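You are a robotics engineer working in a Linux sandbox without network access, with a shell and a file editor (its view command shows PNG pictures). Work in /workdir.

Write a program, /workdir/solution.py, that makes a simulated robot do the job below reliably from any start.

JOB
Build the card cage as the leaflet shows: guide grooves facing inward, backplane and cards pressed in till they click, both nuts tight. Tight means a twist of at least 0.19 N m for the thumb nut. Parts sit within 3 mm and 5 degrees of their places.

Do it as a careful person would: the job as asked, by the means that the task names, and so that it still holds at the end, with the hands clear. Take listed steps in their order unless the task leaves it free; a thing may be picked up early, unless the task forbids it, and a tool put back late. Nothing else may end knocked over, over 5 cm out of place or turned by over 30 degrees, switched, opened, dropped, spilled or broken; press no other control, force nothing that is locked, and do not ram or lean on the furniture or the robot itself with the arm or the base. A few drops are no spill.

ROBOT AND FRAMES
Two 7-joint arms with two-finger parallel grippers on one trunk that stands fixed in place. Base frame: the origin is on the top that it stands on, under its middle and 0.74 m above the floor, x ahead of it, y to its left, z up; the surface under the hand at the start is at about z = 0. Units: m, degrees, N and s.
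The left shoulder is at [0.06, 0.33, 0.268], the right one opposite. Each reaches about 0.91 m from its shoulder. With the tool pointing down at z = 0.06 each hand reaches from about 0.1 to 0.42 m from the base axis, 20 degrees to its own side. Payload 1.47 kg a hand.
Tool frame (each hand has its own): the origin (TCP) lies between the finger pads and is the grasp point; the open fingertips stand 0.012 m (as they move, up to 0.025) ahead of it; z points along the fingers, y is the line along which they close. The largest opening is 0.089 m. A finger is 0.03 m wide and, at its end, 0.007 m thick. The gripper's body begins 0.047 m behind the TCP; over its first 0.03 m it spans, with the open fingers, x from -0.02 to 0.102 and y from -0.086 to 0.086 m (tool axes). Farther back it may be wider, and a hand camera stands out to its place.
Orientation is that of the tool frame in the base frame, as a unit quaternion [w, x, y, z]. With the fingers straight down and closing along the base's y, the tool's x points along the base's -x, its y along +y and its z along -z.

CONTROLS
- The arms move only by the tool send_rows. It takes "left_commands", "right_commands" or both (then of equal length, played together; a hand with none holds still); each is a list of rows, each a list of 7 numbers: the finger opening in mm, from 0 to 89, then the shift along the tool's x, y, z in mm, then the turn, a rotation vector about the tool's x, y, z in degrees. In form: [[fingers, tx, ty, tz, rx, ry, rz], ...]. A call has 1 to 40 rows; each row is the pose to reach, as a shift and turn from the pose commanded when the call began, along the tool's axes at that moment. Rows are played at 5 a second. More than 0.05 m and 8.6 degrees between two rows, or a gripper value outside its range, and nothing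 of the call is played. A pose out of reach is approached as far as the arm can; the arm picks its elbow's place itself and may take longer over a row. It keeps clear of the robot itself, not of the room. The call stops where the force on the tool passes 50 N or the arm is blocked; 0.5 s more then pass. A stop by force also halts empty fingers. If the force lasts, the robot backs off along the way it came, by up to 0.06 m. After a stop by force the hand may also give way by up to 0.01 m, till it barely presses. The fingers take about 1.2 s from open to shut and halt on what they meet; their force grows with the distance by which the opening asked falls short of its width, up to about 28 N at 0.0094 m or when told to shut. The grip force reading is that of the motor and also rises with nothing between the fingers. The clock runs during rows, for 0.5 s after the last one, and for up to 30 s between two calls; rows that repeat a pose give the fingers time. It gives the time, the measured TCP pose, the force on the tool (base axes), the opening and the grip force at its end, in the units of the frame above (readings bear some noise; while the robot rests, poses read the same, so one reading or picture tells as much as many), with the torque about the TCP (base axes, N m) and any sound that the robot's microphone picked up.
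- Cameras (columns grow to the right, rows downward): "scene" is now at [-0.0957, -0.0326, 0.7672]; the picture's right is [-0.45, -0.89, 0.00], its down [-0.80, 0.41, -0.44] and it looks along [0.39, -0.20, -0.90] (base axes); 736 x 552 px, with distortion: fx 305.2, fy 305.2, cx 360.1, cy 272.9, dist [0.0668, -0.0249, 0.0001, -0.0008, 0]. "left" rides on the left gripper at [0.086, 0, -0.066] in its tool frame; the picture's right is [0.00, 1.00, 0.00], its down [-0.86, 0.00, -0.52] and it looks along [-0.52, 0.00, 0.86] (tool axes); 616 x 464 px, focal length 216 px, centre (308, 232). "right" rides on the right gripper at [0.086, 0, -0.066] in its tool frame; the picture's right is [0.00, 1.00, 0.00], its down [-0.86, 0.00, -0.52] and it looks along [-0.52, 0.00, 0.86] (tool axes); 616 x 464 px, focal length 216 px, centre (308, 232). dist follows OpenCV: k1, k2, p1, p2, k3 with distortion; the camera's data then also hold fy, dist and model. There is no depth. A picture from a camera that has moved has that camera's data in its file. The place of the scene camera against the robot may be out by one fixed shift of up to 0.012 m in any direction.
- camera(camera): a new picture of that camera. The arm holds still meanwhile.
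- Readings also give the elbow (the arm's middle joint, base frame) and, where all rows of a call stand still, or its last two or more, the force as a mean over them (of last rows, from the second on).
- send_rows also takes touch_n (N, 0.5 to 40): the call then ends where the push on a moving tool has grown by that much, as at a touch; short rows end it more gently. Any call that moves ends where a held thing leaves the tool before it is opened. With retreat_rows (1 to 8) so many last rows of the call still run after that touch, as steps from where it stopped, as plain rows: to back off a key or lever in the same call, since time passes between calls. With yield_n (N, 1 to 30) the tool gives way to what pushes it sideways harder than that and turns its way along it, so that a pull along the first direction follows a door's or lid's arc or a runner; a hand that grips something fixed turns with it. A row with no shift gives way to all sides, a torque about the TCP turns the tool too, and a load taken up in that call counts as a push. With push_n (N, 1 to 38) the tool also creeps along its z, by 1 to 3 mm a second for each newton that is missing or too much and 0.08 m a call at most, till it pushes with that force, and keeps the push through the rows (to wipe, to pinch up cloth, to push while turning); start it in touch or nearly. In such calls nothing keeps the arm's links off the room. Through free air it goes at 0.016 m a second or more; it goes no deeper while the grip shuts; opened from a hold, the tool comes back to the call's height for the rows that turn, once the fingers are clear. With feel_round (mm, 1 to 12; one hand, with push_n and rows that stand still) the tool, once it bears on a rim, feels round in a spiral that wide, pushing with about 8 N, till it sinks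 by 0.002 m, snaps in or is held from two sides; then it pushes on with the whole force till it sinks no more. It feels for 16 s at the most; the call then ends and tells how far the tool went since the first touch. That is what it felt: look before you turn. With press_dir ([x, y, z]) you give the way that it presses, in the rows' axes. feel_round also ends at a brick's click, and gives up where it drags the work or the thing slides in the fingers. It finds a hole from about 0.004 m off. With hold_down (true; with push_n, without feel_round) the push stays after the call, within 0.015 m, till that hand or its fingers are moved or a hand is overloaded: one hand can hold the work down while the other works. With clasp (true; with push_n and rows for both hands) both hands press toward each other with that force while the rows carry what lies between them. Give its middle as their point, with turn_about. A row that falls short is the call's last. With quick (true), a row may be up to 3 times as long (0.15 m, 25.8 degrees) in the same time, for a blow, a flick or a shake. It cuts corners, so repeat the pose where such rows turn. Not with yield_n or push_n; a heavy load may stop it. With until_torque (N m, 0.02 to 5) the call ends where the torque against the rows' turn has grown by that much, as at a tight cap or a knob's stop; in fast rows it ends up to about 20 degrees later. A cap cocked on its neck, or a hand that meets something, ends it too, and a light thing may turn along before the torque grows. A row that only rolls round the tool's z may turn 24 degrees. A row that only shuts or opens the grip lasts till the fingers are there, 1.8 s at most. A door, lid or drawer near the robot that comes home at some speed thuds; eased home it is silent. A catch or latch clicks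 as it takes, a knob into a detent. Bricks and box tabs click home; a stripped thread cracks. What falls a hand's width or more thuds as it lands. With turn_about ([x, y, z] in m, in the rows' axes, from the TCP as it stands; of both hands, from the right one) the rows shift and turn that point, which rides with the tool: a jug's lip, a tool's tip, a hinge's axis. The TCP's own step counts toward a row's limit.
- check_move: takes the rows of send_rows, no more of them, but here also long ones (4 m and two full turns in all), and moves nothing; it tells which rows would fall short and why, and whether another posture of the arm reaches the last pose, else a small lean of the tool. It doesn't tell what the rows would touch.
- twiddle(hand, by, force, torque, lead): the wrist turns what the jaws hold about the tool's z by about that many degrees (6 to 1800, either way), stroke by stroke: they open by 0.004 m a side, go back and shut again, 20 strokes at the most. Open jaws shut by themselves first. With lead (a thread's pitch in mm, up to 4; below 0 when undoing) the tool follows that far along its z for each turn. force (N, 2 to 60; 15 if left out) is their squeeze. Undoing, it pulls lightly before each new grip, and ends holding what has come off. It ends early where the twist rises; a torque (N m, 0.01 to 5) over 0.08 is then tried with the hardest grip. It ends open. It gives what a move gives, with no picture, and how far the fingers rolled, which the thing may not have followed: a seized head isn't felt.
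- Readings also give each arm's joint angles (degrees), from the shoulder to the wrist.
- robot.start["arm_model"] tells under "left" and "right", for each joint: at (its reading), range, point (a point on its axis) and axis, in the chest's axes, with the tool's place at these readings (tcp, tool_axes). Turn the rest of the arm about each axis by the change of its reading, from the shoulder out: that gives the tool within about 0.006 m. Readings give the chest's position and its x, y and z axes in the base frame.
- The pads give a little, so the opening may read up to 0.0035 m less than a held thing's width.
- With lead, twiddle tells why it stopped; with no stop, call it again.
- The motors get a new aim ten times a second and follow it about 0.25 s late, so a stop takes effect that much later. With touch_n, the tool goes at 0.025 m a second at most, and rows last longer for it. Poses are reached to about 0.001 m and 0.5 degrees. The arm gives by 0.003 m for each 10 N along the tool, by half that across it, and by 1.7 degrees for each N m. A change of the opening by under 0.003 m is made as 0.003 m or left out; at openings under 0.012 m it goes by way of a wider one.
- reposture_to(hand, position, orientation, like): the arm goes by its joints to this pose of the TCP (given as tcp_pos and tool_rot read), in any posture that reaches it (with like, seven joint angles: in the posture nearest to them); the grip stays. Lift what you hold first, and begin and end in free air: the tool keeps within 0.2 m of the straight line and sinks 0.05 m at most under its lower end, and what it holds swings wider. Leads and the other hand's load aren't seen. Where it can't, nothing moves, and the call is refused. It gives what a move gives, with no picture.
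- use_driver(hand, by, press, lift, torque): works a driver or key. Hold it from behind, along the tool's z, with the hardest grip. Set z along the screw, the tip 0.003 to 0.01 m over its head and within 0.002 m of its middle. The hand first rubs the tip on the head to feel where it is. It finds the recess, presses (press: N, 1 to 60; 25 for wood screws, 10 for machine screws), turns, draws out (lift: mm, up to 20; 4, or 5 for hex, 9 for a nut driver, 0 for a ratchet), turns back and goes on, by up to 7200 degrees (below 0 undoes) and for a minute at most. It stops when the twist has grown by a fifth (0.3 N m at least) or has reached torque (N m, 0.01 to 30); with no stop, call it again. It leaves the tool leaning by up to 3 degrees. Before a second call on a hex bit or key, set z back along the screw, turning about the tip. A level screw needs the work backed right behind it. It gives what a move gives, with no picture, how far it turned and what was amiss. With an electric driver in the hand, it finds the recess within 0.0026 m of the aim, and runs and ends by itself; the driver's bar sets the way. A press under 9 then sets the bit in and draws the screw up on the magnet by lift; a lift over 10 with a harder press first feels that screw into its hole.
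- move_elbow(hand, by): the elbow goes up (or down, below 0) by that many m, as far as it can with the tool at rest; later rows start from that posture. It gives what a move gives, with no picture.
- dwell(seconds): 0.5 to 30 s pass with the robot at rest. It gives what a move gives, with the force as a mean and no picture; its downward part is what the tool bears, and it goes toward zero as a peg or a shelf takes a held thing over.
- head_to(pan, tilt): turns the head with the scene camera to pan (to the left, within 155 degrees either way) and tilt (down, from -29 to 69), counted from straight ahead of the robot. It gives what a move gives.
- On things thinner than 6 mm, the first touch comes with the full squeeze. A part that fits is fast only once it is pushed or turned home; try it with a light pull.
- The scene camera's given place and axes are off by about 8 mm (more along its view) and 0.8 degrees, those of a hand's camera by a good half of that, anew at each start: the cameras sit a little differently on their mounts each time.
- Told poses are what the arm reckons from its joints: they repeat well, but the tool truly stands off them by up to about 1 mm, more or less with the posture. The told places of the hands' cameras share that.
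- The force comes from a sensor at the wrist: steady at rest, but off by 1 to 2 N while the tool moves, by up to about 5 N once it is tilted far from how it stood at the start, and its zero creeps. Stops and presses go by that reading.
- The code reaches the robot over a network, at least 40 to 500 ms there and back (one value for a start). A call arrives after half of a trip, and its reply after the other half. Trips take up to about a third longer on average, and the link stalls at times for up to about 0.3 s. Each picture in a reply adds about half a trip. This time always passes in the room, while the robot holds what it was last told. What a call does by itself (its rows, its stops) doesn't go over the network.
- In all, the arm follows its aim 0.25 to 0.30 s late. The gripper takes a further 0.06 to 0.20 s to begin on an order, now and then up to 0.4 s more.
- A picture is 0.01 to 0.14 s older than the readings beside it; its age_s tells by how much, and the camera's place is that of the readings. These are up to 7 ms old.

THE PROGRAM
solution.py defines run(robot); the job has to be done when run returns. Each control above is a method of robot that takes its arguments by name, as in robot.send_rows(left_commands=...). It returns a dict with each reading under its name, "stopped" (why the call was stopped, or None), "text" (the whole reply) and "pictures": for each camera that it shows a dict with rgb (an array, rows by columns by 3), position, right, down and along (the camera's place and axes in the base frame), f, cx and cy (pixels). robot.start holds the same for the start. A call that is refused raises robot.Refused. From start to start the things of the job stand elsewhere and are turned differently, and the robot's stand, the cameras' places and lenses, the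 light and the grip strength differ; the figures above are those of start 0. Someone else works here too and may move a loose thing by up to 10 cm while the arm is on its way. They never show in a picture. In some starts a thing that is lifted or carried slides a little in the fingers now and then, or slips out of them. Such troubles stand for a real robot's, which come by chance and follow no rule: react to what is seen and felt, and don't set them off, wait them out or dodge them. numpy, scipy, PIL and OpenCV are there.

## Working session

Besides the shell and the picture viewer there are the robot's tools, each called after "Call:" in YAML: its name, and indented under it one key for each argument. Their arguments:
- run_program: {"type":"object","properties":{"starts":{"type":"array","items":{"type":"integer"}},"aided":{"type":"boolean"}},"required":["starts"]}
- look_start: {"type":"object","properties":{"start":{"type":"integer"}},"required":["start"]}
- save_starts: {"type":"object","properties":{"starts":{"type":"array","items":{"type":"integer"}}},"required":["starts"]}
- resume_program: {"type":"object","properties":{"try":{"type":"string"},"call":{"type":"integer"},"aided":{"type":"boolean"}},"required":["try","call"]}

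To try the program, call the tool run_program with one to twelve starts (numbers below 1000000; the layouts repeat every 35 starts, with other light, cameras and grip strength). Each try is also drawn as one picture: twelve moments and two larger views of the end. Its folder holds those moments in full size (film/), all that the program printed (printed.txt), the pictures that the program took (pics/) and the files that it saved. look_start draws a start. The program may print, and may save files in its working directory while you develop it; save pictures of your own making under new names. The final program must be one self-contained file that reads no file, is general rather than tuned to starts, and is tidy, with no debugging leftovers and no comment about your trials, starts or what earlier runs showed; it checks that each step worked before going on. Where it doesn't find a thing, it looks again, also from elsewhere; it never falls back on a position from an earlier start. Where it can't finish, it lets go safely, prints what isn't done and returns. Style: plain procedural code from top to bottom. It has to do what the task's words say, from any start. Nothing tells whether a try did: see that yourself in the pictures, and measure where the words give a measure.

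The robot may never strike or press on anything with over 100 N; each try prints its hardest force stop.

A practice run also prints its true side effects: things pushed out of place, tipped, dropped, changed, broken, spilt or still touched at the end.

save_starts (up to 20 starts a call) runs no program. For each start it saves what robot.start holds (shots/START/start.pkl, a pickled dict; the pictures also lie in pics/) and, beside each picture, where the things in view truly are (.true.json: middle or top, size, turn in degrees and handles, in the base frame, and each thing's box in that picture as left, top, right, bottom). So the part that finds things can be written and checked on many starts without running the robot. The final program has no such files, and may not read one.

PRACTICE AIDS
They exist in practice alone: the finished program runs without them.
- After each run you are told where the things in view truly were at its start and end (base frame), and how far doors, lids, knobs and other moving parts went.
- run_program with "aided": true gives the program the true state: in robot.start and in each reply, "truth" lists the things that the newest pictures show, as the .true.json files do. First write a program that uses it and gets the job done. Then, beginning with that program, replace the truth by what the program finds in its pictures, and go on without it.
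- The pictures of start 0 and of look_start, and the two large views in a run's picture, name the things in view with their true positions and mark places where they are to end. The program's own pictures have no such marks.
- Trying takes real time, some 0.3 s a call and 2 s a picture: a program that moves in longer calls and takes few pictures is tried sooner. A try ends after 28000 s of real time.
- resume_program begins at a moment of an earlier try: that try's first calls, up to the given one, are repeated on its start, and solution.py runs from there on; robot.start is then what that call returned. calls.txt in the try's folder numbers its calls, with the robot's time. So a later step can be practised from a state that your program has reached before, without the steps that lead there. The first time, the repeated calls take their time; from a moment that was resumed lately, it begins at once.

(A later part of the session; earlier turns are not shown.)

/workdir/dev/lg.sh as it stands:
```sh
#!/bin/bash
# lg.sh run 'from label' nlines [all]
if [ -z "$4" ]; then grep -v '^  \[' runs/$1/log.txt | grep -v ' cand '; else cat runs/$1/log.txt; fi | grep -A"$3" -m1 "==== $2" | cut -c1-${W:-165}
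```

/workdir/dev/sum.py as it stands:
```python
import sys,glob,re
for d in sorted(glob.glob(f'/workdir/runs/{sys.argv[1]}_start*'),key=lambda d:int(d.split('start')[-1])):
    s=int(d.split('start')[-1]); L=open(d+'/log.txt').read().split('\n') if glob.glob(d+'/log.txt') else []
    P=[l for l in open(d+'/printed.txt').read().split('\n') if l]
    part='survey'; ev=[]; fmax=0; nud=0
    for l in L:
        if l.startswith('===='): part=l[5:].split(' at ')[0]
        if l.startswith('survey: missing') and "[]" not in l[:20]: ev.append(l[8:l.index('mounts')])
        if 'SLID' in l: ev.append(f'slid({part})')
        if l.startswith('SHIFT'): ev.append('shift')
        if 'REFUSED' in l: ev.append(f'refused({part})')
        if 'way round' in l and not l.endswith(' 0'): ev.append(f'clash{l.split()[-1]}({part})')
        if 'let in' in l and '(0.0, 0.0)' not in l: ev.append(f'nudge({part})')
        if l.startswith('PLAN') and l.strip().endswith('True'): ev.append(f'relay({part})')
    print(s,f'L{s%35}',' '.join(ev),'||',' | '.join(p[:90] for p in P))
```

Call:
run_program:
  starts: [132,138,105,106,107,108,109,110,111,112,113,114]
  aided: true

```text
start 132: the program ran to its end; ended at 818 s after 370 calls; force stops 0; side effects: none; picture: runs/038_start132/film.png
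truly, at the start (base frame, m): cage chassis middle [0.343, 0.253, 0.064], turned -87.0 degrees; card guide middle [0.349, 0.555, 0.048], turned 90.0 degrees; card guide middle [0.349, 0.515, 0.048], turned 90.0 degrees; card guide middle [0.349, 0.475, 0.048], turned 90.0 degrees; card guide middle [0.349, 0.435, 0.048], turned 90.0 degrees; card guide middle [0.401, 0.555, 0.048], turned -90.0 degrees; card guide middle [0.401, 0.515, 0.048], turned -90.0 degrees; card guide middle [0.401, 0.475, 0.048], turned -90.0 degrees; card guide middle [0.401, 0.435, 0.048], turned -90.0 degrees; hold-down bar middle [0.186, 0.233, 0.006], turned -98.0 degrees; backplane middle [0.192, 0.499, 0.008], turned 127.0 degrees; red card middle [0.345, -0.022, 0.053], turned -90.0 degrees; green card middle [0.345, 0.066, 0.053], turned -90.0 degrees; blue card middle [0.345, -0.066, 0.053], turned -90.0 degrees; yellow card middle [0.345, 0.022, 0.053], turned -90.0 degrees; thumb nut middle [0.287, -0.226, 0.007], turned -28.0 degrees
truly, at the end (base frame, m): cage chassis middle [0.342, 0.253, 0.064], turned -87.0 degrees; card guide middle [0.397, 0.196, 0.053], turned -87.0 degrees; card guide middle [0.395, 0.236, 0.053], turned -87.0 degrees; card guide middle [0.393, 0.276, 0.053], turned -87.0 degrees; card guide middle [0.391, 0.316, 0.053], turned -88.0 degrees; card guide middle [0.293, 0.19, 0.053], turned 93.0 degrees; card guide middle [0.291, 0.23, 0.053], turned 93.0 degrees; card guide middle [0.289, 0.271, 0.053], turned 93.0 degrees; card guide middle [0.287, 0.311, 0.053], turned 93.0 degrees; hold-down bar middle [0.373, 0.254, 0.109], turned -87.0 degrees; backplane middle [0.342, 0.253, 0.022], turned -87.0 degrees; red card middle [0.34, 0.313, 0.07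], turned -87.0 degrees; green card middle [0.341, 0.273, 0.07], turned -87.0 degrees; blue card middle [0.343, 0.233, 0.07], turned -87.0 degrees; yellow card middle [0.345, 0.193, 0.07], turned -87.0 degrees; thumb nut middle [0.367, 0.358, 0.122], turned 24.0 degrees
the cage is built

start 138: the program ran to its end; ended at 813 s after 357 calls; force stops 0; side effects: none; picture: runs/038_start138/film.png
truly, at the start (base frame, m): cage chassis middle [0.35, 0.204, 0.064], turned 125.0 degrees; card guide middle [0.349, 0.505, 0.048], turned 90.0 degrees; card guide middle [0.349, 0.465, 0.048], turned 90.0 degrees; card guide middle [0.349, 0.425, 0.048], turned 90.0 degrees; card guide middle [0.349, 0.385, 0.048], turned 90.0 degrees; card guide middle [0.401, 0.505, 0.048], turned -90.0 degrees; card guide middle [0.401, 0.465, 0.048], turned -90.0 degrees; card guide middle [0.401, 0.425, 0.048], turned -90.0 degrees; card guide middle [0.401, 0.385, 0.048], turned -90.0 degrees; hold-down bar middle [0.179, -0.199, 0.006], turned -23.0 degrees; backplane middle [0.348, 0.643, 0.008], turned 37.0 degrees; red card middle [0.345, -0.072, 0.053], turned -90.0 degrees; green card middle [0.345, 0.016, 0.053], turned -90.0 degrees; blue card middle [0.345, -0.116, 0.053], turned -90.0 degrees; yellow card middle [0.345, -0.028, 0.053], turned -90.0 degrees; thumb nut middle [0.084, 0.149, 0.007], turned 134.0 degrees
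truly, at the end (base frame, m): cage chassis middle [0.35, 0.204, 0.064], turned 125.0 degrees; card guide middle [0.273, 0.223, 0.053], turned 125.0 degrees; card guide middle [0.296, 0.191, 0.053], turned 125.0 degrees; card guide middle [0.319, 0.158, 0.053], turned 125.0 degrees; card guide middle [0.342, 0.125, 0.053], turned 125.0 degrees; card guide middle [0.358, 0.283, 0.053], turned -55.0 degrees; card guide middle [0.381, 0.251, 0.053], turned -55.0 degrees; card guide middle [0.404, 0.218, 0.053], turned -55.0 degrees; card guide middle [0.427, 0.185, 0.053], turned -55.0 degrees; hold-down bar middle [0.325, 0.187, 0.109], turned -55.0 degrees; backplane middle [0.35, 0.204, 0.022], turned 125.0 degrees; red card middle [0.385, 0.155, 0.07], turned 125.0 degrees; green card middle [0.362, 0.188, 0.07], turned 125.0 degrees; blue card middle [0.339, 0.22, 0.07], turned 125.0 degrees; yellow card middle [0.316, 0.253, 0.07], turned 125.0 degrees; thumb nut middle [0.266, 0.272, 0.122], turned 38.0 degrees
the cage is built

start 105: the program ran to its end; ended at 841 s after 377 calls; force stops 0; side effects: none; picture: runs/038_start105/film.png
truly, at the start (base frame, m): cage chassis middle [0.266, -0.231, 0.064], turned -9.0 degrees; card guide middle [0.349, 0.055, 0.048], turned 90.0 degrees; card guide middle [0.349, 0.015, 0.048], turned 90.0 degrees; card guide middle [0.349, -0.025, 0.048], turned 90.0 degrees; card guide middle [0.349, -0.065, 0.048], turned 90.0 degrees; card guide middle [0.401, 0.055, 0.048], turned -90.0 degrees; card guide middle [0.401, 0.015, 0.048], turned -90.0 degrees; card guide middle [0.401, -0.025, 0.048], turned -90.0 degrees; card guide middle [0.401, -0.065, 0.048], turned -90.0 degrees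; hold-down bar middle [0.09, -0.587, 0.006], turned 98.0 degrees; backplane middle [0.167, 0.083, 0.008], turned -126.0 degrees; red card middle [0.345, -0.522, 0.053], turned -90.0 degrees; green card middle [0.345, -0.434, 0.053], turned -90.0 degrees; blue card middle [0.345, -0.566, 0.053], turned -90.0 degrees; yellow card middle [0.345, -0.478, 0.053], turned -90.0 degrees; thumb nut middle [0.223, -0.399, 0.007], turned 77.0 degrees
truly, at the end (base frame, m): cage chassis middle [0.266, -0.231, 0.064], turned -9.0 degrees; card guide middle [0.333, -0.189, 0.053], turned -9.0 degrees; card guide middle [0.294, -0.183, 0.053], turned -9.0 degrees; card guide middle [0.254, -0.177, 0.053], turned -9.0 degrees; card guide middle [0.215, -0.171, 0.053], turned -8.0 degrees; card guide middle [0.318, -0.291, 0.053], turned 171.0 degrees; card guide middle [0.278, -0.285, 0.053], turned 171.0 degrees; card guide middle [0.238, -0.28, 0.053], turned 171.0 degrees; card guide middle [0.199, -0.274, 0.053], turned 171.0 degrees; hold-down bar middle [0.27, -0.201, 0.109], turned 171.0 degrees; backplane middle [0.266, -0.231, 0.022], turned -9.0 degrees; red card middle [0.207, -0.222, 0.07], turned -9.0 degrees; green card middle [0.246, -0.228, 0.07], turned -9.0 degrees; blue card middle [0.286, -0.234, 0.07], turned -9.0 degrees; yellow card middle [0.325, -0.24, 0.07], turned -9.0 degrees; thumb nut middle [0.168, -0.186, 0.122], turned 145.0 degrees
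the cage is built

start 106: the program ran to its end; ended at 808 s after 360 calls; force stops 0; side effects: none; picture: runs/038_start106/film.png
truly, at the start (base frame, m): cage chassis middle [0.308, 0.248, 0.064], turned -6.0 degrees; card guide middle [0.349, 0.555, 0.048], turned 90.0 degrees; card guide middle [0.349, 0.515, 0.048], turned 90.0 degrees; card guide middle [0.349, 0.475, 0.048], turned 90.0 degrees; card guide middle [0.349, 0.435, 0.048], turned 90.0 degrees; card guide middle [0.401, 0.555, 0.048], turned -90.0 degrees; card guide middle [0.401, 0.515, 0.048], turned -90.0 degrees; card guide middle [0.401, 0.475, 0.048], turned -90.0 degrees; card guide middle [0.401, 0.435, 0.048], turned -90.0 degrees; hold-down bar middle [0.289, -0.246, 0.006], turned 179.0 degrees; backplane middle [0.17, 0.558, 0.008], turned -130.0 degrees; red card middle [0.345, -0.022, 0.053], turned -90.0 degrees; green card middle [0.345, 0.066, 0.053], turned -90.0 degrees; blue card middle [0.345, -0.066, 0.053], turned -90.0 degrees; yellow card middle [0.345, 0.022, 0.053], turned -90.0 degrees; thumb nut middle [0.111, 0.012, 0.007], turned 95.0 degrees
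truly, at the end (base frame, m): cage chassis middle [0.308, 0.248, 0.064], turned -6.0 degrees; card guide middle [0.294, 0.302, 0.053], turned -6.0 degrees; card guide middle [0.254, 0.306, 0.053], turned -7.0 degrees; card guide middle [0.363, 0.191, 0.053], turned 174.0 degrees; card guide middle [0.323, 0.194, 0.053], turned 175.0 degrees; card guide middle [0.283, 0.198, 0.053], turned 175.0 degrees; card guide middle [0.244, 0.202, 0.053], turned 175.0 degrees; hold-down bar middle [0.311, 0.278, 0.109], turned 174.0 degrees; backplane middle [0.308, 0.248, 0.022], turned -6.0 degrees; red card middle [0.249, 0.254, 0.07], turned -6.0 degrees; green card middle [0.288, 0.25, 0.07], turned -6.0 degrees; blue card middle [0.328, 0.246, 0.07], turned -6.0 degrees; yellow card middle [0.368, 0.242, 0.07], turned -6.0 degrees; thumb nut middle [0.415, 0.268, 0.122], turned 81.0 degrees; thumb nut middle [0.208, 0.288, 0.122], turned 31.0 degrees; leaflet middle [0.589, 0.347, 0.133], turned -81.0 degrees
the cage is built

start 107: the program ran to its end; ended at 858 s after 380 calls; force stops 0; side effects: none; picture: runs/038_start107/film.png
truly, at the start (base frame, m): cage chassis middle [0.223, -0.367, 0.064], turned 84.0 degrees; card guide middle [0.349, -0.045, 0.048], turned 90.0 degrees; card guide middle [0.349, -0.085, 0.048], turned 90.0 degrees; card guide middle [0.349, -0.125, 0.048], turned 90.0 degrees; card guide middle [0.349, -0.165, 0.048], turned 90.0 degrees; card guide middle [0.401, -0.045, 0.048], turned -90.0 degrees; card guide middle [0.401, -0.085, 0.048], turned -90.0 degrees; card guide middle [0.401, -0.125, 0.048], turned -90.0 degrees; card guide middle [0.401, -0.165, 0.048], turned -90.0 degrees; hold-down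 bar middle [0.134, -0.665, 0.006], turned 175.0 degrees; backplane middle [0.147, -0.117, 0.008], turned -40.0 degrees; red card middle [0.345, -0.622, 0.053], turned -90.0 degrees; blue card middle [0.345, -0.666, 0.053], turned -90.0 degrees; yellow card middle [0.345, -0.578, 0.053], turned -90.0 degrees; thumb nut middle [0.464, -0.669, 0.007], turned 177.0 degrees; thumb nut middle [0.145, -0.829, 0.007], turned -92.0 degrees
truly, at the end (base frame, m): cage chassis middle [0.223, -0.367, 0.064], turned 84.0 degrees; card guide middle [0.178, -0.303, 0.053], turned 84.0 degrees; card guide middle [0.173, -0.342, 0.053], turned 84.0 degrees; card guide middle [0.169, -0.382, 0.053], turned 84.0 degrees; card guide middle [0.165, -0.422, 0.053], turned 84.0 degrees; card guide middle [0.281, -0.313, 0.053], turned -96.0 degrees; card guide middle [0.277, -0.353, 0.053], turned -96.0 degrees; card guide middle [0.273, -0.393, 0.053], turned -95.0 degrees; card guide middle [0.268, -0.433, 0.053], turned -96.0 degrees; hold-down bar middle [0.193, -0.365, 0.109], turned 84.0 degrees; backplane middle [0.223, -0.367, 0.022], turned 84.0 degrees; red card middle [0.217, -0.427, 0.07], turned 84.0 degrees; green card middle [0.221, -0.387, 0.07], turned 84.0 degrees; blue card middle [0.225, -0.348, 0.07], turned 84.0 degrees; yellow card middle [0.229, -0.308, 0.07], turned 84.0 degrees; thumb nut middle [0.182, -0.468, 0.122], turned 158.0 degrees
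the cage is built

start 108: the program ran to its end; ended at 802 s after 358 calls; force stops 0; side effects: none; picture: runs/038_start108/film.png
truly, at the start (base frame, m): cage chassis middle [0.26, -0.1, 0.064], turned -90.0 degrees; card guide middle [0.299, 0.205, 0.048], turned 90.0 degrees; card guide middle [0.299, 0.165, 0.048], turned 90.0 degrees; card guide middle [0.299, 0.125, 0.048], turned 90.0 degrees; card guide middle [0.299, 0.085, 0.048], turned 90.0 degrees; card guide middle [0.351, 0.205, 0.048], turned -90.0 degrees; card guide middle [0.351, 0.165, 0.048], turned -90.0 degrees; card guide middle [0.351, 0.125, 0.048], turned -90.0 degrees; card guide middle [0.351, 0.085, 0.048], turned -90.0 degrees; hold-down bar middle [0.13, -0.132, 0.006], turned -86.0 degrees; backplane middle [0.132, 0.14, 0.008], turned -123.0 degrees; red card middle [0.295, -0.372, 0.053], turned -90.0 degrees; green card middle [0.295, -0.284, 0.053], turned -90.0 degrees; blue card middle [0.295, -0.416, 0.053], turned -90.0 degrees; yellow card middle [0.295, -0.328, 0.053], turned -90.0 degrees; thumb nut middle [0.416, -0.34, 0.007], turned -116.0 degrees
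truly, at the end (base frame, m): cage chassis middle [0.26, -0.1, 0.064], turned -90.0 degrees; card guide middle [0.312, -0.16, 0.053], turned -90.0 degrees; card guide middle [0.312, -0.12, 0.053], turned -89.0 degrees; card guide middle [0.312, -0.08, 0.053], turned -91.0 degrees; card guide middle [0.312, -0.04, 0.053], turned -91.0 degrees; card guide middle [0.208, -0.16, 0.053], turned 90.0 degrees; card guide middle [0.208, -0.12, 0.053], turned 90.0 degrees; card guide middle [0.208, -0.08, 0.053], turned 90.0 degrees; card guide middle [0.208, -0.04, 0.053], turned 90.0 degrees; hold-down bar middle [0.29, -0.1, 0.109], turned -90.0 degrees; backplane middle [0.26, -0.1, 0.022], turned -90.0 degrees; red card middle [0.26, -0.04, 0.07], turned -90.0 degrees; green card middle [0.26, -0.08, 0.07], turned -90.0 degrees; blue card middle [0.26, -0.12, 0.07], turned -90.0 degrees; yellow card middle [0.26, -0.16, 0.07], turned -90.0 degrees; thumb nut middle [0.29, 0.004, 0.122], turned -67.0 degrees
the cage is built

start 109: the program ran to its end; ended at 971 s after 378 calls; force stops 0; side effects: none; picture: runs/038_start109/film.png
truly, at the start (base frame, m): cage chassis middle [0.315, 0.162, 0.064], turned -94.0 degrees; card guide middle [0.349, 0.455, 0.048], turned 90.0 degrees; card guide middle [0.349, 0.415, 0.048], turned 90.0 degrees; card guide middle [0.349, 0.375, 0.048], turned 90.0 degrees; card guide middle [0.349, 0.335, 0.048], turned 90.0 degrees; card guide middle [0.401, 0.455, 0.048], turned -90.0 degrees; card guide middle [0.401, 0.415, 0.048], turned -90.0 degrees; card guide middle [0.401, 0.375, 0.048], turned -90.0 degrees; card guide middle [0.401, 0.335, 0.048], turned -90.0 degrees; backplane middle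 [0.173, 0.223, 0.008], turned -94.0 degrees; red card middle [0.345, -0.122, 0.053], turned -90.0 degrees; green card middle [0.345, -0.034, 0.053], turned -90.0 degrees; blue card middle [0.345, -0.166, 0.053], turned -90.0 degrees; yellow card middle [0.345, -0.078, 0.053], turned -90.0 degrees; thumb nut middle [0.216, -0.221, 0.007], turned -103.0 degrees; thumb nut middle [0.345, -0.257, 0.007], turned 77.0 degrees
truly, at the end (base frame, m): cage chassis middle [0.315, 0.162, 0.064], turned -94.0 degrees; card guide middle [0.363, 0.098, 0.053], turned -94.0 degrees; card guide middle [0.365, 0.138, 0.053], turned -94.0 degrees; card guide middle [0.368, 0.178, 0.053], turned -95.0 degrees; card guide middle [0.371, 0.218, 0.053], turned -94.0 degrees; card guide middle [0.259, 0.105, 0.053], turned 85.0 degrees; card guide middle [0.262, 0.146, 0.053], turned 86.0 degrees; card guide middle [0.264, 0.185, 0.053], turned 86.0 degrees; card guide middle [0.268, 0.225, 0.053], turned 86.0 degrees; hold-down bar middle [0.344, 0.16, 0.109], turned 86.0 degrees; backplane middle [0.315, 0.162, 0.022], turned -94.0 degrees; red card middle [0.319, 0.221, 0.07], turned -94.0 degrees; green card middle [0.316, 0.182, 0.07], turned -94.0 degrees; blue card middle [0.314, 0.142, 0.07], turned -94.0 degrees; yellow card middle [0.311, 0.102, 0.07], turned -94.0 degrees; thumb nut middle [0.337, 0.056, 0.122], turned -61.0 degrees
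the cage is built

start 110: the program ran to its end; ended at 982 s after 402 calls; force stops 0; side effects: none; picture: runs/038_start110/film.png
truly, at the start (base frame, m): cage chassis middle [0.278, 0.325, 0.065], turned 76.0 degrees; card guide middle [0.349, 0.655, 0.048], turned 90.0 degrees; card guide middle [0.349, 0.615, 0.048], turned 90.0 degrees; card guide middle [0.349, 0.575, 0.048], turned 90.0 degrees; card guide middle [0.349, 0.535, 0.048], turned 90.0 degrees; card guide middle [0.401, 0.655, 0.048], turned -90.0 degrees; card guide middle [0.401, 0.615, 0.048], turned -90.0 degrees; card guide middle [0.401, 0.575, 0.048], turned -90.0 degrees; card guide middle [0.401, 0.535, 0.048], turned -90.0 degrees; hold-down bar middle [0.093, 0.109, 0.006], turned -9.0 degrees; backplane middle [0.173, 0.597, 0.008], turned -66.0 degrees; red card middle [0.345, 0.078, 0.053], turned -90.0 degrees; green card middle [0.345, 0.166, 0.053], turned -90.0 degrees; blue card middle [0.345, 0.034, 0.053], turned -90.0 degrees; yellow card middle [0.345, 0.122, 0.053], turned -90.0 degrees; thumb nut middle [0.388, -0.08, 0.007], turned 14.0 degrees
truly, at the end (base frame, m): cage chassis middle [0.278, 0.326, 0.065], turned 76.0 degrees; card guide middle [0.242, 0.397, 0.053], turned 76.0 degrees; card guide middle [0.232, 0.358, 0.053], turned 76.0 degrees; card guide middle [0.222, 0.319, 0.054], turned 76.0 degrees; card guide middle [0.213, 0.28, 0.054], turned 76.0 degrees; card guide middle [0.343, 0.371, 0.053], turned -104.0 degrees; card guide middle [0.333, 0.332, 0.053], turned -104.0 degrees; card guide middle [0.323, 0.294, 0.054], turned -104.0 degrees; card guide middle [0.313, 0.255, 0.054], turned -105.0 degrees;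 hold-down bar middle [0.248, 0.332, 0.11], turned 76.0 degrees; backplane middle [0.278, 0.325, 0.022], turned 76.0 degrees; red card middle [0.263, 0.267, 0.071], turned 76.0 degrees; green card middle [0.273, 0.306, 0.071], turned 76.0 degrees; blue card middle [0.283, 0.345, 0.071], turned 76.0 degrees; yellow card middle [0.292, 0.384, 0.071], turned 76.0 degrees; thumb nut middle [0.223, 0.232, 0.123], turned 46.0 degrees
first nut: the first nut is not where it was
the cage is built

start 111: the program ran to its end; ended at 856 s after 383 calls; force stops 0; side effects: none; picture: runs/038_start111/film.png
truly, at the start (base frame, m): cage chassis middle [0.413, -0.29, 0.064], turned 37.0 degrees; card guide middle [0.208, 0.003, 0.048], turned 135.0 degrees; card guide middle [0.236, -0.025, 0.048], turned 135.0 degrees; card guide middle [0.264, -0.054, 0.048], turned 135.0 degrees; card guide middle [0.293, -0.082, 0.048], turned 135.0 degrees; card guide middle [0.245, 0.04, 0.048], turned -45.0 degrees; card guide middle [0.273, 0.011, 0.048], turned -45.0 degrees; card guide middle [0.301, -0.017, 0.048], turned -45.0 degrees; card guide middle [0.33, -0.045, 0.048], turned -45.0 degrees; hold-down bar middle [0.467, -0.624, 0.006], turned -172.0 degrees; backplane middle [0.187, -0.213, 0.008], turned -1.0 degrees; red card middle [0.613, -0.408, 0.053], turned -45.0 degrees; green card middle [0.551, -0.346, 0.053], turned -45.0 degrees; blue card middle [0.644, -0.439, 0.053], turned -45.0 degrees; yellow card middle [0.582, -0.377, 0.053], turned -45.0 degrees; thumb nut middle [0.622, -0.65, 0.007], turned 81.0 degrees
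truly, at the end (base frame, m): cage chassis middle [0.413, -0.29, 0.064], turned 36.0 degrees; card guide middle [0.43, -0.212, 0.053], turned 36.0 degrees; card guide middle [0.398, -0.236, 0.053], turned 36.0 degrees; card guide middle [0.366, -0.26, 0.053], turned 36.0 degrees; card guide middle [0.334, -0.284, 0.053], turned 36.0 degrees; card guide middle [0.492, -0.296, 0.053], turned -143.0 degrees; card guide middle [0.46, -0.319, 0.053], turned -144.0 degrees; card guide middle [0.428, -0.343, 0.053], turned -143.0 degrees; card guide middle [0.396, -0.367, 0.053], turned -144.0 degrees; hold-down bar middle [0.395, -0.266, 0.109], turned -143.0 degrees; backplane middle [0.413, -0.29, 0.022], turned 36.0 degrees; red card middle [0.365, -0.325, 0.07], turned 37.0 degrees; green card middle [0.397, -0.301, 0.07], turned 36.0 degrees; blue card middle [0.429, -0.278, 0.07], turned 37.0 degrees; yellow card middle [0.461, -0.254, 0.07], turned 37.0 degrees; thumb nut middle [0.312, -0.327, 0.122], turned 106.0 degrees
the cage is built

start 112: the program ran to its end; ended at 818 s after 370 calls; force stops 0; side effects: none; picture: runs/038_start112/film.png
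truly, at the start (base frame, m): cage chassis middle [0.327, 0.171, 0.064], turned 4.0 degrees; card guide middle [0.349, 0.505, 0.048], turned 90.0 degrees; card guide middle [0.349, 0.465, 0.048], turned 90.0 degrees; card guide middle [0.349, 0.425, 0.048], turned 90.0 degrees; card guide middle [0.349, 0.385, 0.048], turned 90.0 degrees; card guide middle [0.401, 0.505, 0.048], turned -90.0 degrees; card guide middle [0.401, 0.465, 0.048], turned -90.0 degrees; card guide middle [0.401, 0.425, 0.048], turned -90.0 degrees; card guide middle [0.401, 0.385, 0.048], turned -90.0 degrees; hold-down bar middle [0.092, 0.096, 0.006], turned -84.0 degrees; backplane middle [0.22, 0.499, 0.008], turned 5.0 degrees; red card middle [0.345, -0.072, 0.053], turned -90.0 degrees; green card middle [0.345, 0.016, 0.053], turned -90.0 degrees; blue card middle [0.345, -0.116, 0.053], turned -90.0 degrees; yellow card middle [0.345, -0.028, 0.053], turned -90.0 degrees; thumb nut middle [0.264, -0.198, 0.007], turned -22.0 degrees
truly, at the end (base frame, m): cage chassis middle [0.327, 0.171, 0.064], turned 4.0 degrees; card guide middle [0.384, 0.226, 0.053], turned 4.0 degrees; card guide middle [0.344, 0.224, 0.053], turned 4.0 degrees; card guide middle [0.304, 0.222, 0.053], turned 3.0 degrees; card guide middle [0.264, 0.219, 0.053], turned 3.0 degrees; card guide middle [0.39, 0.122, 0.053], turned -177.0 degrees; card guide middle [0.35, 0.12, 0.053], turned -176.0 degrees; card guide middle [0.31, 0.118, 0.053], turned -176.0 degrees; card guide middle [0.27, 0.115, 0.053], turned -176.0 degrees; hold-down bar middle [0.326, 0.201, 0.109], turned -177.0 degrees; backplane middle [0.327, 0.171, 0.022], turned 3.0 degrees; red card middle [0.267, 0.167, 0.07], turned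 3.0 degrees; green card middle [0.307, 0.17, 0.07], turned 3.0 degrees; blue card middle [0.347, 0.172, 0.07], turned 3.0 degrees; yellow card middle [0.387, 0.174, 0.07], turned 3.0 degrees; thumb nut middle [0.222, 0.194, 0.122], turned 2.0 degrees
the cage is built

start 113: the program ran to its end; ended at 781 s after 367 calls; force stops 0; side effects: none; picture: runs/038_start113/film.png
truly, at the start (base frame, m): cage chassis middle [0.359, -0.268, 0.064], turned -24.0 degrees; card guide middle [0.293, -0.082, 0.048], turned 135.0 degrees; card guide middle [0.301, -0.017, 0.048], turned -45.0 degrees; card guide middle [0.33, -0.045, 0.048], turned -45.0 degrees; hold-down bar middle [0.364, -0.61, 0.006], turned 124.0 degrees; backplane middle [0.127, -0.123, 0.008], turned -164.0 degrees; red card middle [0.613, -0.408, 0.053], turned -45.0 degrees; green card middle [0.551, -0.346, 0.053], turned -45.0 degrees; blue card middle [0.644, -0.439, 0.053], turned -45.0 degrees; yellow card middle [0.582, -0.377, 0.053], turned -45.0 degrees; thumb nut middle [0.815, -0.455, 0.007], turned -110.0 degrees; thumb nut middle [0.611, -0.559, 0.007], turned -127.0 degrees; leaflet middle [0.592, -0.084, 0.133], turned -41.0 degrees
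truly, at the end (base frame, m): cage chassis middle [0.359, -0.268, 0.064], turned -24.0 degrees; card guide middle [0.435, -0.244, 0.053], turned -24.0 degrees; card guide middle [0.398, -0.228, 0.053], turned -24.0 degrees; card guide middle [0.362, -0.212, 0.053], turned -24.0 degrees; card guide middle [0.325, -0.196, 0.053], turned -23.0 degrees; card guide middle [0.393, -0.34, 0.053], turned 156.0 degrees; card guide middle [0.357, -0.323, 0.053], turned 156.0 degrees; card guide middle [0.32, -0.307, 0.053], turned 156.0 degrees; card guide middle [0.283, -0.291, 0.053], turned 156.0 degrees; hold-down bar middle [0.371, -0.24, 0.109], turned 156.0 degrees; backplane middle [0.359, -0.268, 0.022], turned -24.0 degrees; red card middle [0.304, -0.244, 0.07], turned -24.0 degrees; green card middle [0.341, -0.26, 0.07], turned -24.0 degrees; blue card middle [0.378, -0.276, 0.07], turned -24.0 degrees; yellow card middle [0.414, -0.292, 0.07], turned -24.0 degrees; thumb nut middle [0.467, -0.282, 0.122], turned -114.0 degrees
the cage is built

start 114: the program ran to its end; ended at 1026 s after 458 calls; force stops 0; side effects: none; picture: runs/038_start114/film.png
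truly, at the start (base frame, m): cage chassis middle [0.374, 0.145, 0.064], turned -101.0 degrees; card guide middle [0.349, 0.455, 0.048], turned 90.0 degrees; card guide middle [0.349, 0.415, 0.048], turned 90.0 degrees; card guide middle [0.349, 0.375, 0.048], turned 90.0 degrees; card guide middle [0.349, 0.335, 0.048], turned 90.0 degrees; card guide middle [0.401, 0.455, 0.048], turned -90.0 degrees; card guide middle [0.401, 0.415, 0.048], turned -90.0 degrees; card guide middle [0.401, 0.375, 0.048], turned -90.0 degrees; card guide middle [0.401, 0.335, 0.048], turned -90.0 degrees; hold-down bar middle [0.111, -0.035, 0.006], turned -88.0 degrees; backplane middle [0.279, 0.57, 0.008], turned -154.0 degrees; red card middle [0.345, -0.122, 0.053], turned -90.0 degrees; green card middle [0.345, -0.034, 0.053], turned -90.0 degrees; blue card middle [0.345, -0.166, 0.053], turned -90.0 degrees; yellow card middle [0.345, -0.078, 0.053], turned -90.0 degrees; thumb nut middle [0.307, -0.319, 0.007], turned 68.0 degrees
truly, at the end (base frame, m): cage chassis middle [0.374, 0.145, 0.064], turned -101.0 degrees; card guide middle [0.414, 0.076, 0.053], turned -101.0 degrees; card guide middle [0.421, 0.115, 0.053], turned -101.0 degrees; card guide middle [0.429, 0.155, 0.053], turned -101.0 degrees; card guide middle [0.436, 0.194, 0.053], turned -101.0 degrees; card guide middle [0.312, 0.095, 0.053], turned 79.0 degrees; card guide middle [0.319, 0.134, 0.053], turned 80.0 degrees; card guide middle [0.327, 0.174, 0.053], turned 79.0 degrees; card guide middle [0.334, 0.213, 0.053], turned 79.0 degrees; hold-down bar middle [0.404, 0.138, 0.109], turned 79.0 degrees; backplane middle [0.374, 0.145, 0.022], turned -101.0 degrees; red card middle [0.385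, 0.204, 0.07], turned -101.0 degrees; green card middle [0.378, 0.164, 0.07], turned -101.0 degrees; blue card middle [0.37, 0.125, 0.07], turned -101.0 degrees; yellow card middle [0.363, 0.086, 0.07], turned -101.0 degrees; thumb nut middle [0.384, 0.037, 0.122], turned 105.0 degrees
red card: stopped in row 6 (left hand): the held thing left the tool; the commanded pose is now the measured one
bar: the bar is not where it was
first nut: stopped in row 6 (left hand): the held thing left the tool; the commanded pose is now the measured one
the cage is built
```

```bash
cd /workdir && python3 dev/sum.py 038; cp -r src src_v10; W=170 dev/lg.sh 038_start114 'red card' 45; W=170 dev/lg.sh 038_start114 'first nut' 45
```

```text
105 L0 slid(guide 2) slid(guide 2) slid(blue card) slid(blue card) slid(second nut) slid(second nut) || the cage is built
106 L1 slid(guide 7) slid(guide 7) slid(blue card) slid(blue card) slid(second nut) || the cage is built
107 L2 missing ['second nut']  relay(backplane) slid(backplane) slid(backplane) slid(guide 6) slid(guide 6) slid(guide 7) slid(guide 7) slid(red card) slid(red card) slid(yellow card) slid(yellow card) || the cage is built
108 L3 slid(guide 1) slid(guide 1) || the cage is built
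109 L4 clash1(backplane) slid(guide 1) slid(guide 1) slid(guide 6) slid(guide 6) || the cage is built
110 L5 slid(bar) || first nut: the first nut is not where it was | the cage is built
111 L6 missing ['second nut']  clash1(backplane) || the cage is built
112 L7  || the cage is built
113 L8 slid(guide 4) slid(guide 4) slid(blue card) slid(blue card) slid(yellow card) slid(yellow card) || the cage is built
114 L9 slid(backplane) slid(backplane) slid(backplane) slid(guide 1) slid(guide 1) slid(guide 6) slid(guide 8) slid(guide 8) slid(green card) slid(green card) || red card: stopped in row 6 (left hand): the held thing left the tool; the commanded pose i | bar: the bar is not where it was | first nut: stopped in row 6 (left hand): the held thing left the tool; the commanded pose  | the cage is built
132 L27 slid(bar) slid(bar) || the cage is built
138 L33  || the cage is built
==== red card at call 196
PLAN red card left 2 [  0.     0.   108.5  127.28 127.28  -0.  ] (534.5, -57.9) (349.6, -21.2) 
   refit rack 0.75 [-0.57  2.26  0.61  0.06  0.03 -0.17] 
TROUBLE red card stopped in row 6 (left hand): the held thing left the tool; the commanded pose is now the measured one 
LOST red card [ 346.24 -122.13  103.13   -0.19   -0.17  -89.89]
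   refit rack 0.79 [ 0.59 -2.1  -0.28 -0.    0.    0.05] 
   refit rack 0.79 [-0.31  0.34  0.23  0.    0.    0.17] 
   refit rack 0.81 [ 0.41 -0.66  0.15 -0.   -0.   -0.09] 
   locate red card rack 0.86 [ 1.24  0.3  -0.17  0.24  2.06  0.  ] TRUE-EST [-1.9  1.1  0.2] yaw -0.1 tilt 4
   locate red card rack 0.87 [ 0.94  0.78 -0.16  0.62  2.27  0.02] TRUE-EST [-1.8  1.   0.2] yaw -0.2 tilt 4
   locate red card rack 0.88 [ 0.65  0.79 -0.19  0.61  2.49  0.03] TRUE-EST [-1.7  0.9  0.2] yaw -0.2 tilt 4
PLAN red card right 10 [  0.     0.   108.5  127.28 127.28  -0.  ] (350.8, 35.9) (625.1, 58.6) 
   refit rack 0.77 [-0.23  0.62 -0.2   0.    0.   -0.03] 
   refit cage 0.71 [ 0.97 -1.37 -0.64 -0.    0.    0.15] TRUE-EST [-1.4  0.4  0.4] yaw -0.6 tilt 0
   load TRUE-EST [-1.8 -0.4 -0.6] yaw -0.6 tilt 1
   refit cage 0.74 [-0.   -0.19 -0.4  -0.   -0.    0.01] TRUE-EST [-1.4  0.6  0.8] yaw -0.6 tilt 0
   load TRUE-EST [-1.3 -0.5 -0.1] yaw -0.6 tilt 1
   push on red card [ 0.06  0.86  7.53  0.36  0.15 -0.24]
   let in red card (0.0, 0.0) [-0.37  0.68  3.02 -0.08 -0.12 -0.13]
   press 10 [-0.68  0.84  2.92  0.03 -0.11 -0.13]
   press 18 [-1.13  0.87  2.72 -0.09 -0.01 -0.13]
   press 24 [-2.48  0.98  2.52  0.    0.23 -0.13]
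   press 29 [-2.17  0.97  1.62  0.11  0.35 -0.13]
   refit cage 0.74 [-0.15 -0.02  0.45 -0.   -0.    0.02] TRUE-EST [-1.2  0.6  0.4] yaw -0.6 tilt 0
==== green card at call 239
PLAN green card right 7 [  0.     0.   108.5  127.28 127.28  -0.  ] (409.9, 46.1) (586.5, 57.3) 
   refit rack 0.8 [-0.19  0.15 -0.33  0.    0.    0.03] 
   refit cage 0.71 [ 0.01 -0.01  0.2   0.    0.   -0.01] TRUE-EST [-1.2  0.6  0.2] yaw -0.6 tilt 0
   SLID green card 0.35 38 [ 0.2  -5.21  0.  ] TRUE-EST [-0.9 -0.  -0. ] yaw -0.6 tilt 0
   load TRUE-EST [-0.9 -0.  -0. ] yaw -0.6 tilt 0
   refit cage 0.73 [-0.05 -0.06 -0.01 -0.    0.   -0.02] TRUE-EST [-1.2  0.7  0.2] yaw -0.6 tilt 0
   SLID green card 0.36 38 [ 0.31 -5.15 -0.  ] TRUE-EST [-0.9 -0.1  0.4] yaw -0.6 tilt 0
   load TRUE-EST [-0.9 -0.1  0.4] yaw -0.6 tilt 0
   let in green card (0.0, 0.0) [-0.37  0.7   2.23  0.05  0.13 -0.  ]
   press 10 [-0.96  1.23  2.13  0.16  0.14 -0.  ]
   press 18 [-1.89  0.75  1.73  0.16  0.14 -0.  ]
   press 24 [-3.01  1.12  1.23  0.26  0.38  0.11]
   press 29 [-2.9   0.83  0.63  0.13  0.48  0.11]
   refit cage 0.71 [-0.1   0.21 -0.19 -0.    0.    0.01] TRUE-EST [-1.1  0.5  0.4] yaw -0.6 tilt 0
==== blue card at call 261
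PLAN blue card right 3 [  0.     0.   108.5  127.28 127.28  -0.  ] (328.2, 29.9) (549.9, 55.7) 
   refit rack 0.81 [-0.09 -0.15 -0.16 -0.   -0.    0.  ] 
   refit cage 0.72 [ 0.52 -0.13  0.62  0.   -0.   -0.04] TRUE-EST [-1.6  0.6 -0.2] yaw -0.5 tilt 0
   load TRUE-EST [-1.1  0.4  0.7] yaw 0.4 tilt 1
   refit cage 0.73 [-0.36 -0.12 -0.48 -0.    0.    0.03] TRUE-EST [-1.3  0.7  0.2] yaw -0.6 tilt 0
   load TRUE-EST [-1.4  0.5  0.4] yaw 0.4 tilt 0
==== first nut at call 348
PLAN first nut left 30 [  -0.     -2.86   31.48 -116.4   116.4    20.53] (572.3, -77.5) (372.6, -13.9) 
   refit first nut 0.99 [-0.39 -1.85 -0.15  0.01 -0.01 -0.04] TRUE-EST [-139.4  -60.2    0. ] yaw -51.9 tilt 0
   refit first nut 0.97 [ 0.41  0.67 -0.23  0.    0.    0.01] TRUE-EST [-139.9  -60.9    0.3] yaw -51.9 tilt 0
TROUBLE first nut stopped in row 6 (left hand): the held thing left the tool; the commanded pose is now the measured one 
LOST first nut [ 184.89 -228.1   150.83   -0.05    0.03  119.89]
   refit cage 0.76 [-0.84  1.43  0.44  0.    0.   -0.  ] TRUE-EST [-0.3 -0.8 -0.8] yaw -0.4 tilt 0
   refit cage 0.66 [ 0.2   0.13 -0.63 -0.   -0.   -0.03] TRUE-EST [-0.5 -0.9 -0.2] yaw -0.4 tilt 0
   refit cage 0.64 [ 0.07 -0.1   0.33  0.    0.   -0.03] TRUE-EST [-0.6 -0.8 -0.5] yaw -0.4 tilt 0
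   locate first nut cage 0.12 [-0.28  0.43 -0.11 -0.1  -0.05  0.01] TRUE-EST [ 572.   -11.6 -122.4] yaw 168.6 tilt 0
   locate first nut cage 0.15 [-2.38  1.86 -8.02 -0.6  -0.52  0.  ] TRUE-EST [ 573.2  -12.  -119.3] yaw 168.6 tilt 0
   locate first nut cage 0.26 [  2.96   6.89 -12.44  -3.34   0.24  -0.08] TRUE-EST [ 569.3  -11.4 -108. ] yaw 168.7 tilt 0
   rest first nut [1.   0.92 0.64 0.51] [ 184.89 -228.1    90.  ]
   rest first nut [1.   0.92 0.62 0.52] [ 184.89 -228.1   -90.  ]
   rest first nut [1.   0.92 0.63 0.52] [ 184.89 -228.1     0.  ]
   rest first nut [1.   0.92 0.64 0.51] [ 184.89 -228.1   180.  ]
   rest first nut [1.   0.92 0.63 0.52] [ 184.89 -228.1    35.  ]
   rest first nut [0.17 0.02 0.2  0.07 0.25 0.11] [ 188.89 -228.1   -35.  ]
   rest first nut [0.17 0.09 0.25 0.19 0.33 0.25] [ 188.89 -228.1   145.  ]
   rest first nut [0.35 0.25 0.32 0.25 0.31 0.34] [ 184.89 -228.1   180.  ]
   rest first nut [0.3  0.19 0.32 0.21 0.23 0.19] [ 184.89 -228.1   -90.  ]
   rest first nut [ 0.21 -0.01  0.18  0.08  0.24  0.04] [ 184.89 -228.1    90.  ]
   rest first nut [ 1.    0.92  0.55  0.46  0.34  0.19  0.34  0.14  0.2  -0.17  0.24  0.22  0.28  0.23  0.22 -0.07  0.31  0.27  0.19  0.27  0.25 -0.01  0.24 -0.13  0.19 -
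  0.21  0.3   0.2   0.24  0.21  0.31  0.26  0.33  0.25  0.34  0.09  0.23  0.12  0.27 -0.17  0.29 -0.08  0.19  0.37] [ 182.43 -228.54   -0.21]
FOUND first nut [ 182.51 -228.43   -0.42   -0.01   -0.01   -0.43] TRUE-EST [125.2 -89.6   0.4] yaw 68.4 tilt 0
PLAN first nut left 30 [  0.     2.86  31.48 116.4  116.4  -20.53] (571.7, -77.6) (374.1, -13.8) 
   refit spot 0.91 [ 0.74  0.14 -0.26 -0.   -0.   -0.03] 
   refit cage 0.68 [-0.43 -0.15 -0.26  0.    0.    0.15] TRUE-EST [-0.1 -0.7 -0.3] yaw -0.5 tilt 0
   load TRUE-EST [ 572.5  -12.2 -149.8] yaw 168.6 tilt 0
   refit cage 0.68 [-0.01 -0.03 -0.06 -0.   -0.   -0.08] TRUE-EST [-0.1 -0.6 -0.2] yaw -0.5 tilt 0
   load TRUE-EST [ 572.   -11.3 -139.2] yaw 168.6 tilt 0
   let in first nut (0.0, 0.0) [-0.03 -0.68  7.3   0.06 -0.13 -0.05]
   refit cage 0.68 [ 0.05  0.06  0.29 -0.   -0.   -0.03] TRUE-EST [-0.2 -0.7 -0.5] yaw -0.4 tilt 0
TWIST first nut left 2.666666666666676 (373.9, -13.7)
   refit cage 0.63 [-0.05  0.08  0.02 -0.    0.    0.09] TRUE-EST [-0.1 -0.8 -0.5] yaw -0.5 tilt 0
   nut height 118.24640674268156
   nut height 113.34629549141705
   refit cage 0.72 [ 0.03  0.04  0.33  0.    0.   -0.11] TRUE-EST [-0.1 -0.8 -0.8] yaw -0.4 tilt 0
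==== second nut at call 420
PLAN second nut right 8 [  -0.     -0.     27.85 -127.28  127.28    0.  ] (246.5, 2.4) (490.3, 48.5) 
   refit second nut 1.0 [ 0.6   0.16 -0.34  0.   -0.   -0.02] TRUE-EST [ 0.1 -0.9 -0.1] yaw -22.1 tilt 0
   refit second nut 0.97 [-0.06 -0.04 -0.23 -0.   -0.    0.02] TRUE-EST [ 0.2 -0.9  0.2] yaw -22.1 tilt 0
   refit cage 0.69 [ 0.99 -1.63 -0.84 -0.   -0.    0.03] TRUE-EST [-1.1  0.8 -0. ] yaw -0.4 tilt 0
   load TRUE-EST [-0.  -0.8  0.2] yaw -21.3 tilt 0
   refit cage 0.68 [-0.01 -0.13 -0.02  0.    0.   -0.03] TRUE-EST [-1.1  0.9  0. ] yaw -0.4 tilt 0
   load TRUE-EST [-0.2 -0.4  0.1] yaw -21.3 tilt 0
```

View /workdir/runs/038_start114/film.png

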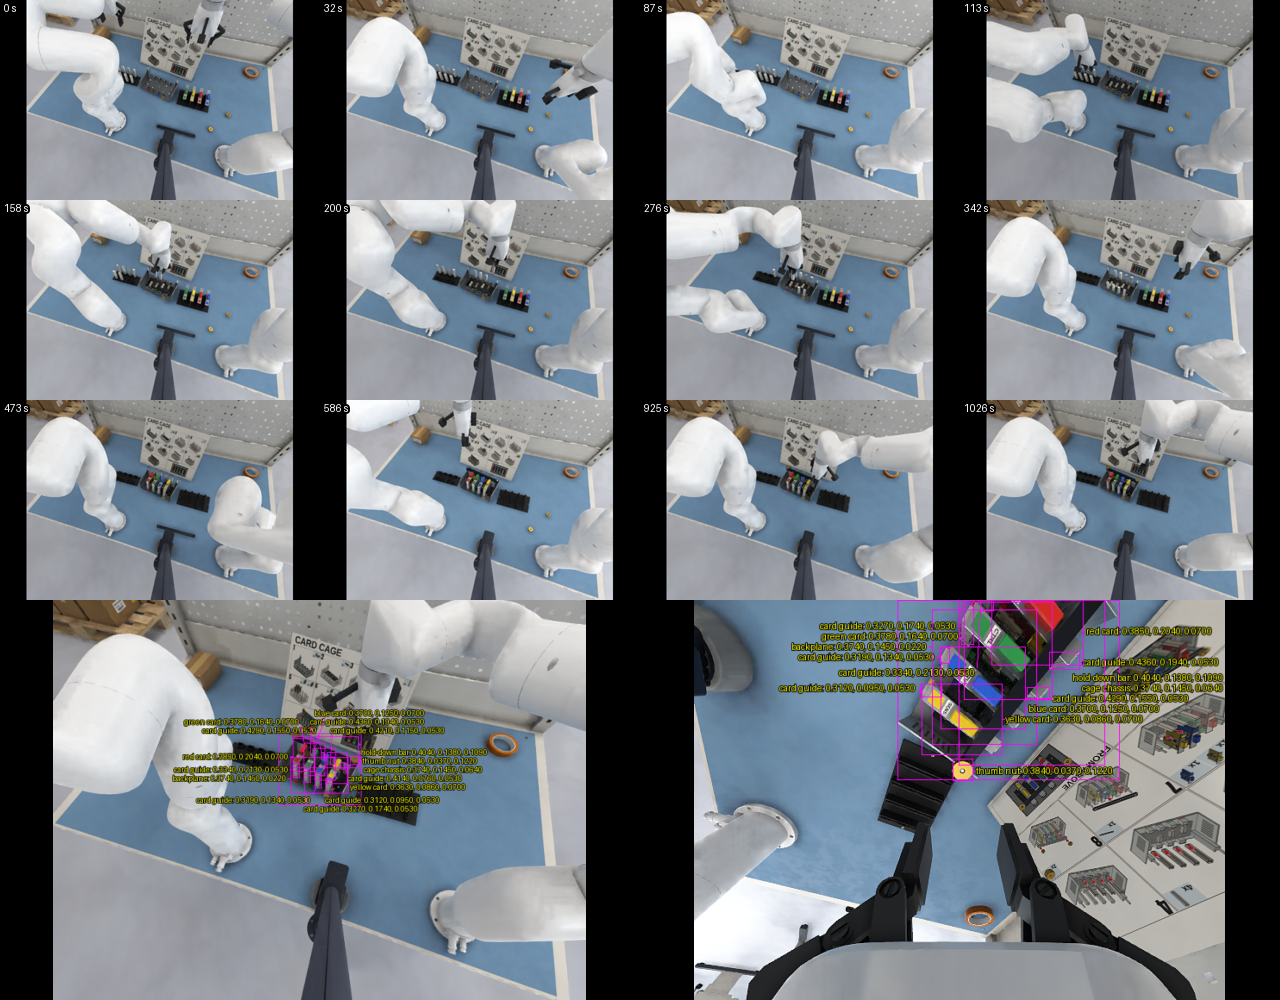

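```bash
cd /workdir && cat src/h_move.py; cat src/a_geom.py | head -16
```

```text
# ---------------------------------------------------------------- moving the arms
# Whatever goes amiss raises a RuntimeError, upon which the step is tried anew.

SIDE = {'left': 1, 'right': -1}
HIGH = 330.0


def reading(hand):
    T = np.eye(4)
    T[:3, :3] = Rotation.from_quat(np.roll(state['reply'][hand + '_tool_rot'], -1)).as_matrix()
    T[:3, 3] = np.array(state['reply'][hand + '_tcp_pos']) * 1000
    return T


def sensed(hand, what):
    return np.array(state['reply'][f'{hand}_{what}'], float)


def gap_of(hand):
    return 1000 * float(sensed(hand, 'finger_gap'))


def aim_of(hand):
    return state['aim'][hand]


def note_reply(reply):
    state['reply'] = reply
    state['clicks'] += 'snap' in reply['text']
    for hand in HANDS:
        state['tool'][hand] = reading(hand)


def use(control, **arguments):
    """Uses a control that moves the robot; returns why it was stopped, or ''."""
    try:
        note_reply(getattr(state['robot'], control)(**arguments))
    except state['robot'].Refused as refusal:
        raise RuntimeError(f'{control} was refused: {refusal}')
    return state['reply']['stopped'] or ''


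def align(view):
    """Works out the tool's pose from the camera's told one, which is steadier than the arm's readings.

    The two differ by a shift that is fixed in the room and by one along the camera's own axis.
    """
    axes, offsets = zip(*state['offsets'][view['hand']])
    slope = np.concatenate([np.c_[np.eye(3), axis] for axis in axes])
    *shift, along = np.linalg.lstsq(slope, np.ravel(offsets), rcond=0.02)[0]
    view['tool'] = moved(view['told'], shift) @ pose(z=along) @ inv(MOUNT)
    return view


def look(hand):
    """A picture from the hand's camera."""
    view = make_view(hand, state['robot'].camera(camera=hand)['pictures'][hand], gap_of(hand))
    state['offsets'][hand].append((view['told'][:3, 2], reading(hand)[:3, 3] - (view['told'] @ inv(MOUNT))[:3, 3]))
    state['tool'][hand] = align(view)['tool']
    return view


def move(hand, *way, gap=None, rests=0, turn=8.0, **forces):
    """Takes the tool along straight lines through these poses; tells whether a touch (touch_n) stopped it."""
    state['gap'][hand] = state['gap'][hand] if gap is None else gap
    start = state['aim'][hand]
    path = [start]
    for T in way:
        corner, change = path[-1], twist(inv(path[-1]) @ T)
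        count = int(max(np.linalg.norm(change[:3]) / 45, np.linalg.norm(change[3:]) / turn)) + 1
        path += [corner @ pose(*change * (k + 1) / count) for k in range(count)]
    rows = [[float(state['gap'][hand]), *twist(inv(start) @ T).tolist()] for T in path[len(way) > 0:] + path[-1:] * rests]
    stop = use('send_rows', **{hand + '_commands': rows}, **forces)
    short = 'out of reach' in state['reply']['text']
    state['aim'][hand] = reading(hand) if stop or short else path[-1]
    state['unreached'] += [(hand, path[-1])] * short
    if short or (stop and not ('touch_n' in forces and 'the force on the tool' in stop)):
        raise RuntimeError(stop or f'the {hand} arm does not reach')
    return bool(stop)


def swing(hand, T):
    """Takes the tool to the pose by the arm's joints, with the elbow raised first if it finds no way."""
    joints = posture(hand, T)
    if joints is None:
        raise RuntimeError(f'the {hand} arm does not reach')
    order = dict(hand=hand, position=(T[:3, 3] / 1000).tolist(), like=joints.tolist(),
                 orientation=np.roll(Rotation.from_matrix(T[:3, :3]).as_quat(), 1).tolist())
    try:
        stop = use('reposture_to', **order)
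    except RuntimeError:
        move(hand, moved(aim_of(hand), (0, 0, 20)))
        stop = use('move_elbow', hand=hand, by=0.2) or use('reposture_to', **order)
    state['aim'][hand] = reading(hand) if stop else T
    if stop:
        raise RuntimeError(stop)


def loaded_hand(hand):
    name = load_of(hand)
    return hand_blocks(gap_of(hand), name, name and inv(things[name]['pose']))


def rise(hand, gap=None):
    """Lifts the hand straight up, gently at first, to where it can travel."""
    start = aim_of(hand)
    height = raised(start, loaded_hand(hand))[2, 3] - start[2, 3]
    if height > 1 or gap is not None:
        move(hand, *[moved(start, (0, 0, z)) for z in (4, 12, 26) if z < height], moved(start, (0, 0, height)), gap=gap)


def clashes(hand, way, limit):
    """At how many places the hand would come too near something on this way; counts no further than the limit."""
    parts, room, joints, count = loaded_hand(hand), obstacles(load_of(hand)), sensed(hand, 'joint angles'), 0
    for T in way:
        start, joints = joints, posture(hand, T)
        if joints is None:
            return np.inf
        for share in np.linspace(0, 1, 3 + int(abs(joints - start).max() / 3))[1:-1]:
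            U = tool_at(hand, start + share * (joints - start))
            count += overlap((U @ parts[0], parts[1]), room, 5) or meets_robot(hand, U, parts)
            if count >= limit:
                return count
    return count


def find_way(hand, T, direct):
    """The poses by which the hand gets to T with the fewest clashes: directly, if it may, or by a way round."""
    start = aim_of(hand)
    ends = [bearing(hand, U)[1] for U in (start, T)]
    low, high = (230, min(ends) - 25, 260, -160), (480, max(ends) + 25, 420, 160)
    ways = [[T]] + [[moved(U, (0, 0, z)) for U in (start, T)] + [T] for z in (40, 90)] if direct else []
    ways += [[upright(hand, *state['chance'].uniform(low, high)) for _ in range(1 + k // 60)] + [T] for k in range(160)]
    fewest, best = np.inf, [T]
    for way in ways:
        count = clashes(hand, way, fewest)
        if count < fewest:
            fewest, best = count, way
        if count == 0:
            break
    _log('   way round', len(best), fewest) if len(best) > 1 or fewest else 0
    return best


def travel(hand, T):
    """Brings the hand through free air to the pose, by another way where the arm refuses one."""
    if np.linalg.norm(twist(inv(aim_of(hand)) @ T)) < 15:
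        move(hand, T, rests=1)
        return
    for refusals in range(4):
        try:
            for U in find_way(hand, T, refusals == 0):
                swing(hand, U)
            return
        except RuntimeError as trouble:
            if 'refused' not in str(trouble):
                raise
    state['unreached'].append((hand, T))
    raise RuntimeError(f'the {hand} arm finds no way to reach there')


def park(hand):
    """Draws the arm in and puts it away on its own side."""
    travel(hand, upright(hand, 210, bearing(hand, aim_of(hand))[1], HIGH))
    swing(hand, upright(hand, 210, 105 * SIDE[hand], HIGH))
    swing(hand, upright(hand, 380, 105 * SIDE[hand], HIGH))
    state['parked'].add(hand)


def go(hand, T):
    """Brings the hand to the pose, with the other arm out of its way."""
    for other in HANDS:
        if other != hand and other not in state['parked']:
            park(other)
    if hand in state['parked']:
        swing(hand, upright(hand, 210, 105 * SIDE[hand], HIGH))
        swing(hand, upright(hand, 210, bearing(hand, T)[1], HIGH))
        state['parked'].remove(hand)
    travel(hand, T)
"""Builds the card cage: backplane, rear guides, front guides, the four cards, the bar and the two nuts.

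The things are found with the hands' cameras, by their colours and then by their edges. Each part is gripped from
above, let into its seat by touch and checked; a step that goes amiss is done anew.
"""
import cv2
import numpy as np
from scipy.optimize import linear_sum_assignment
from scipy.spatial.transform import Rotation

HANDS = ('left', 'right')


# ---------------------------------------------------------------- frames (mm, degrees, 4 x 4 poses)

def pose(x=0.0, y=0.0, z=0.0, rx=0.0, ry=0.0, rz=0.0):
```

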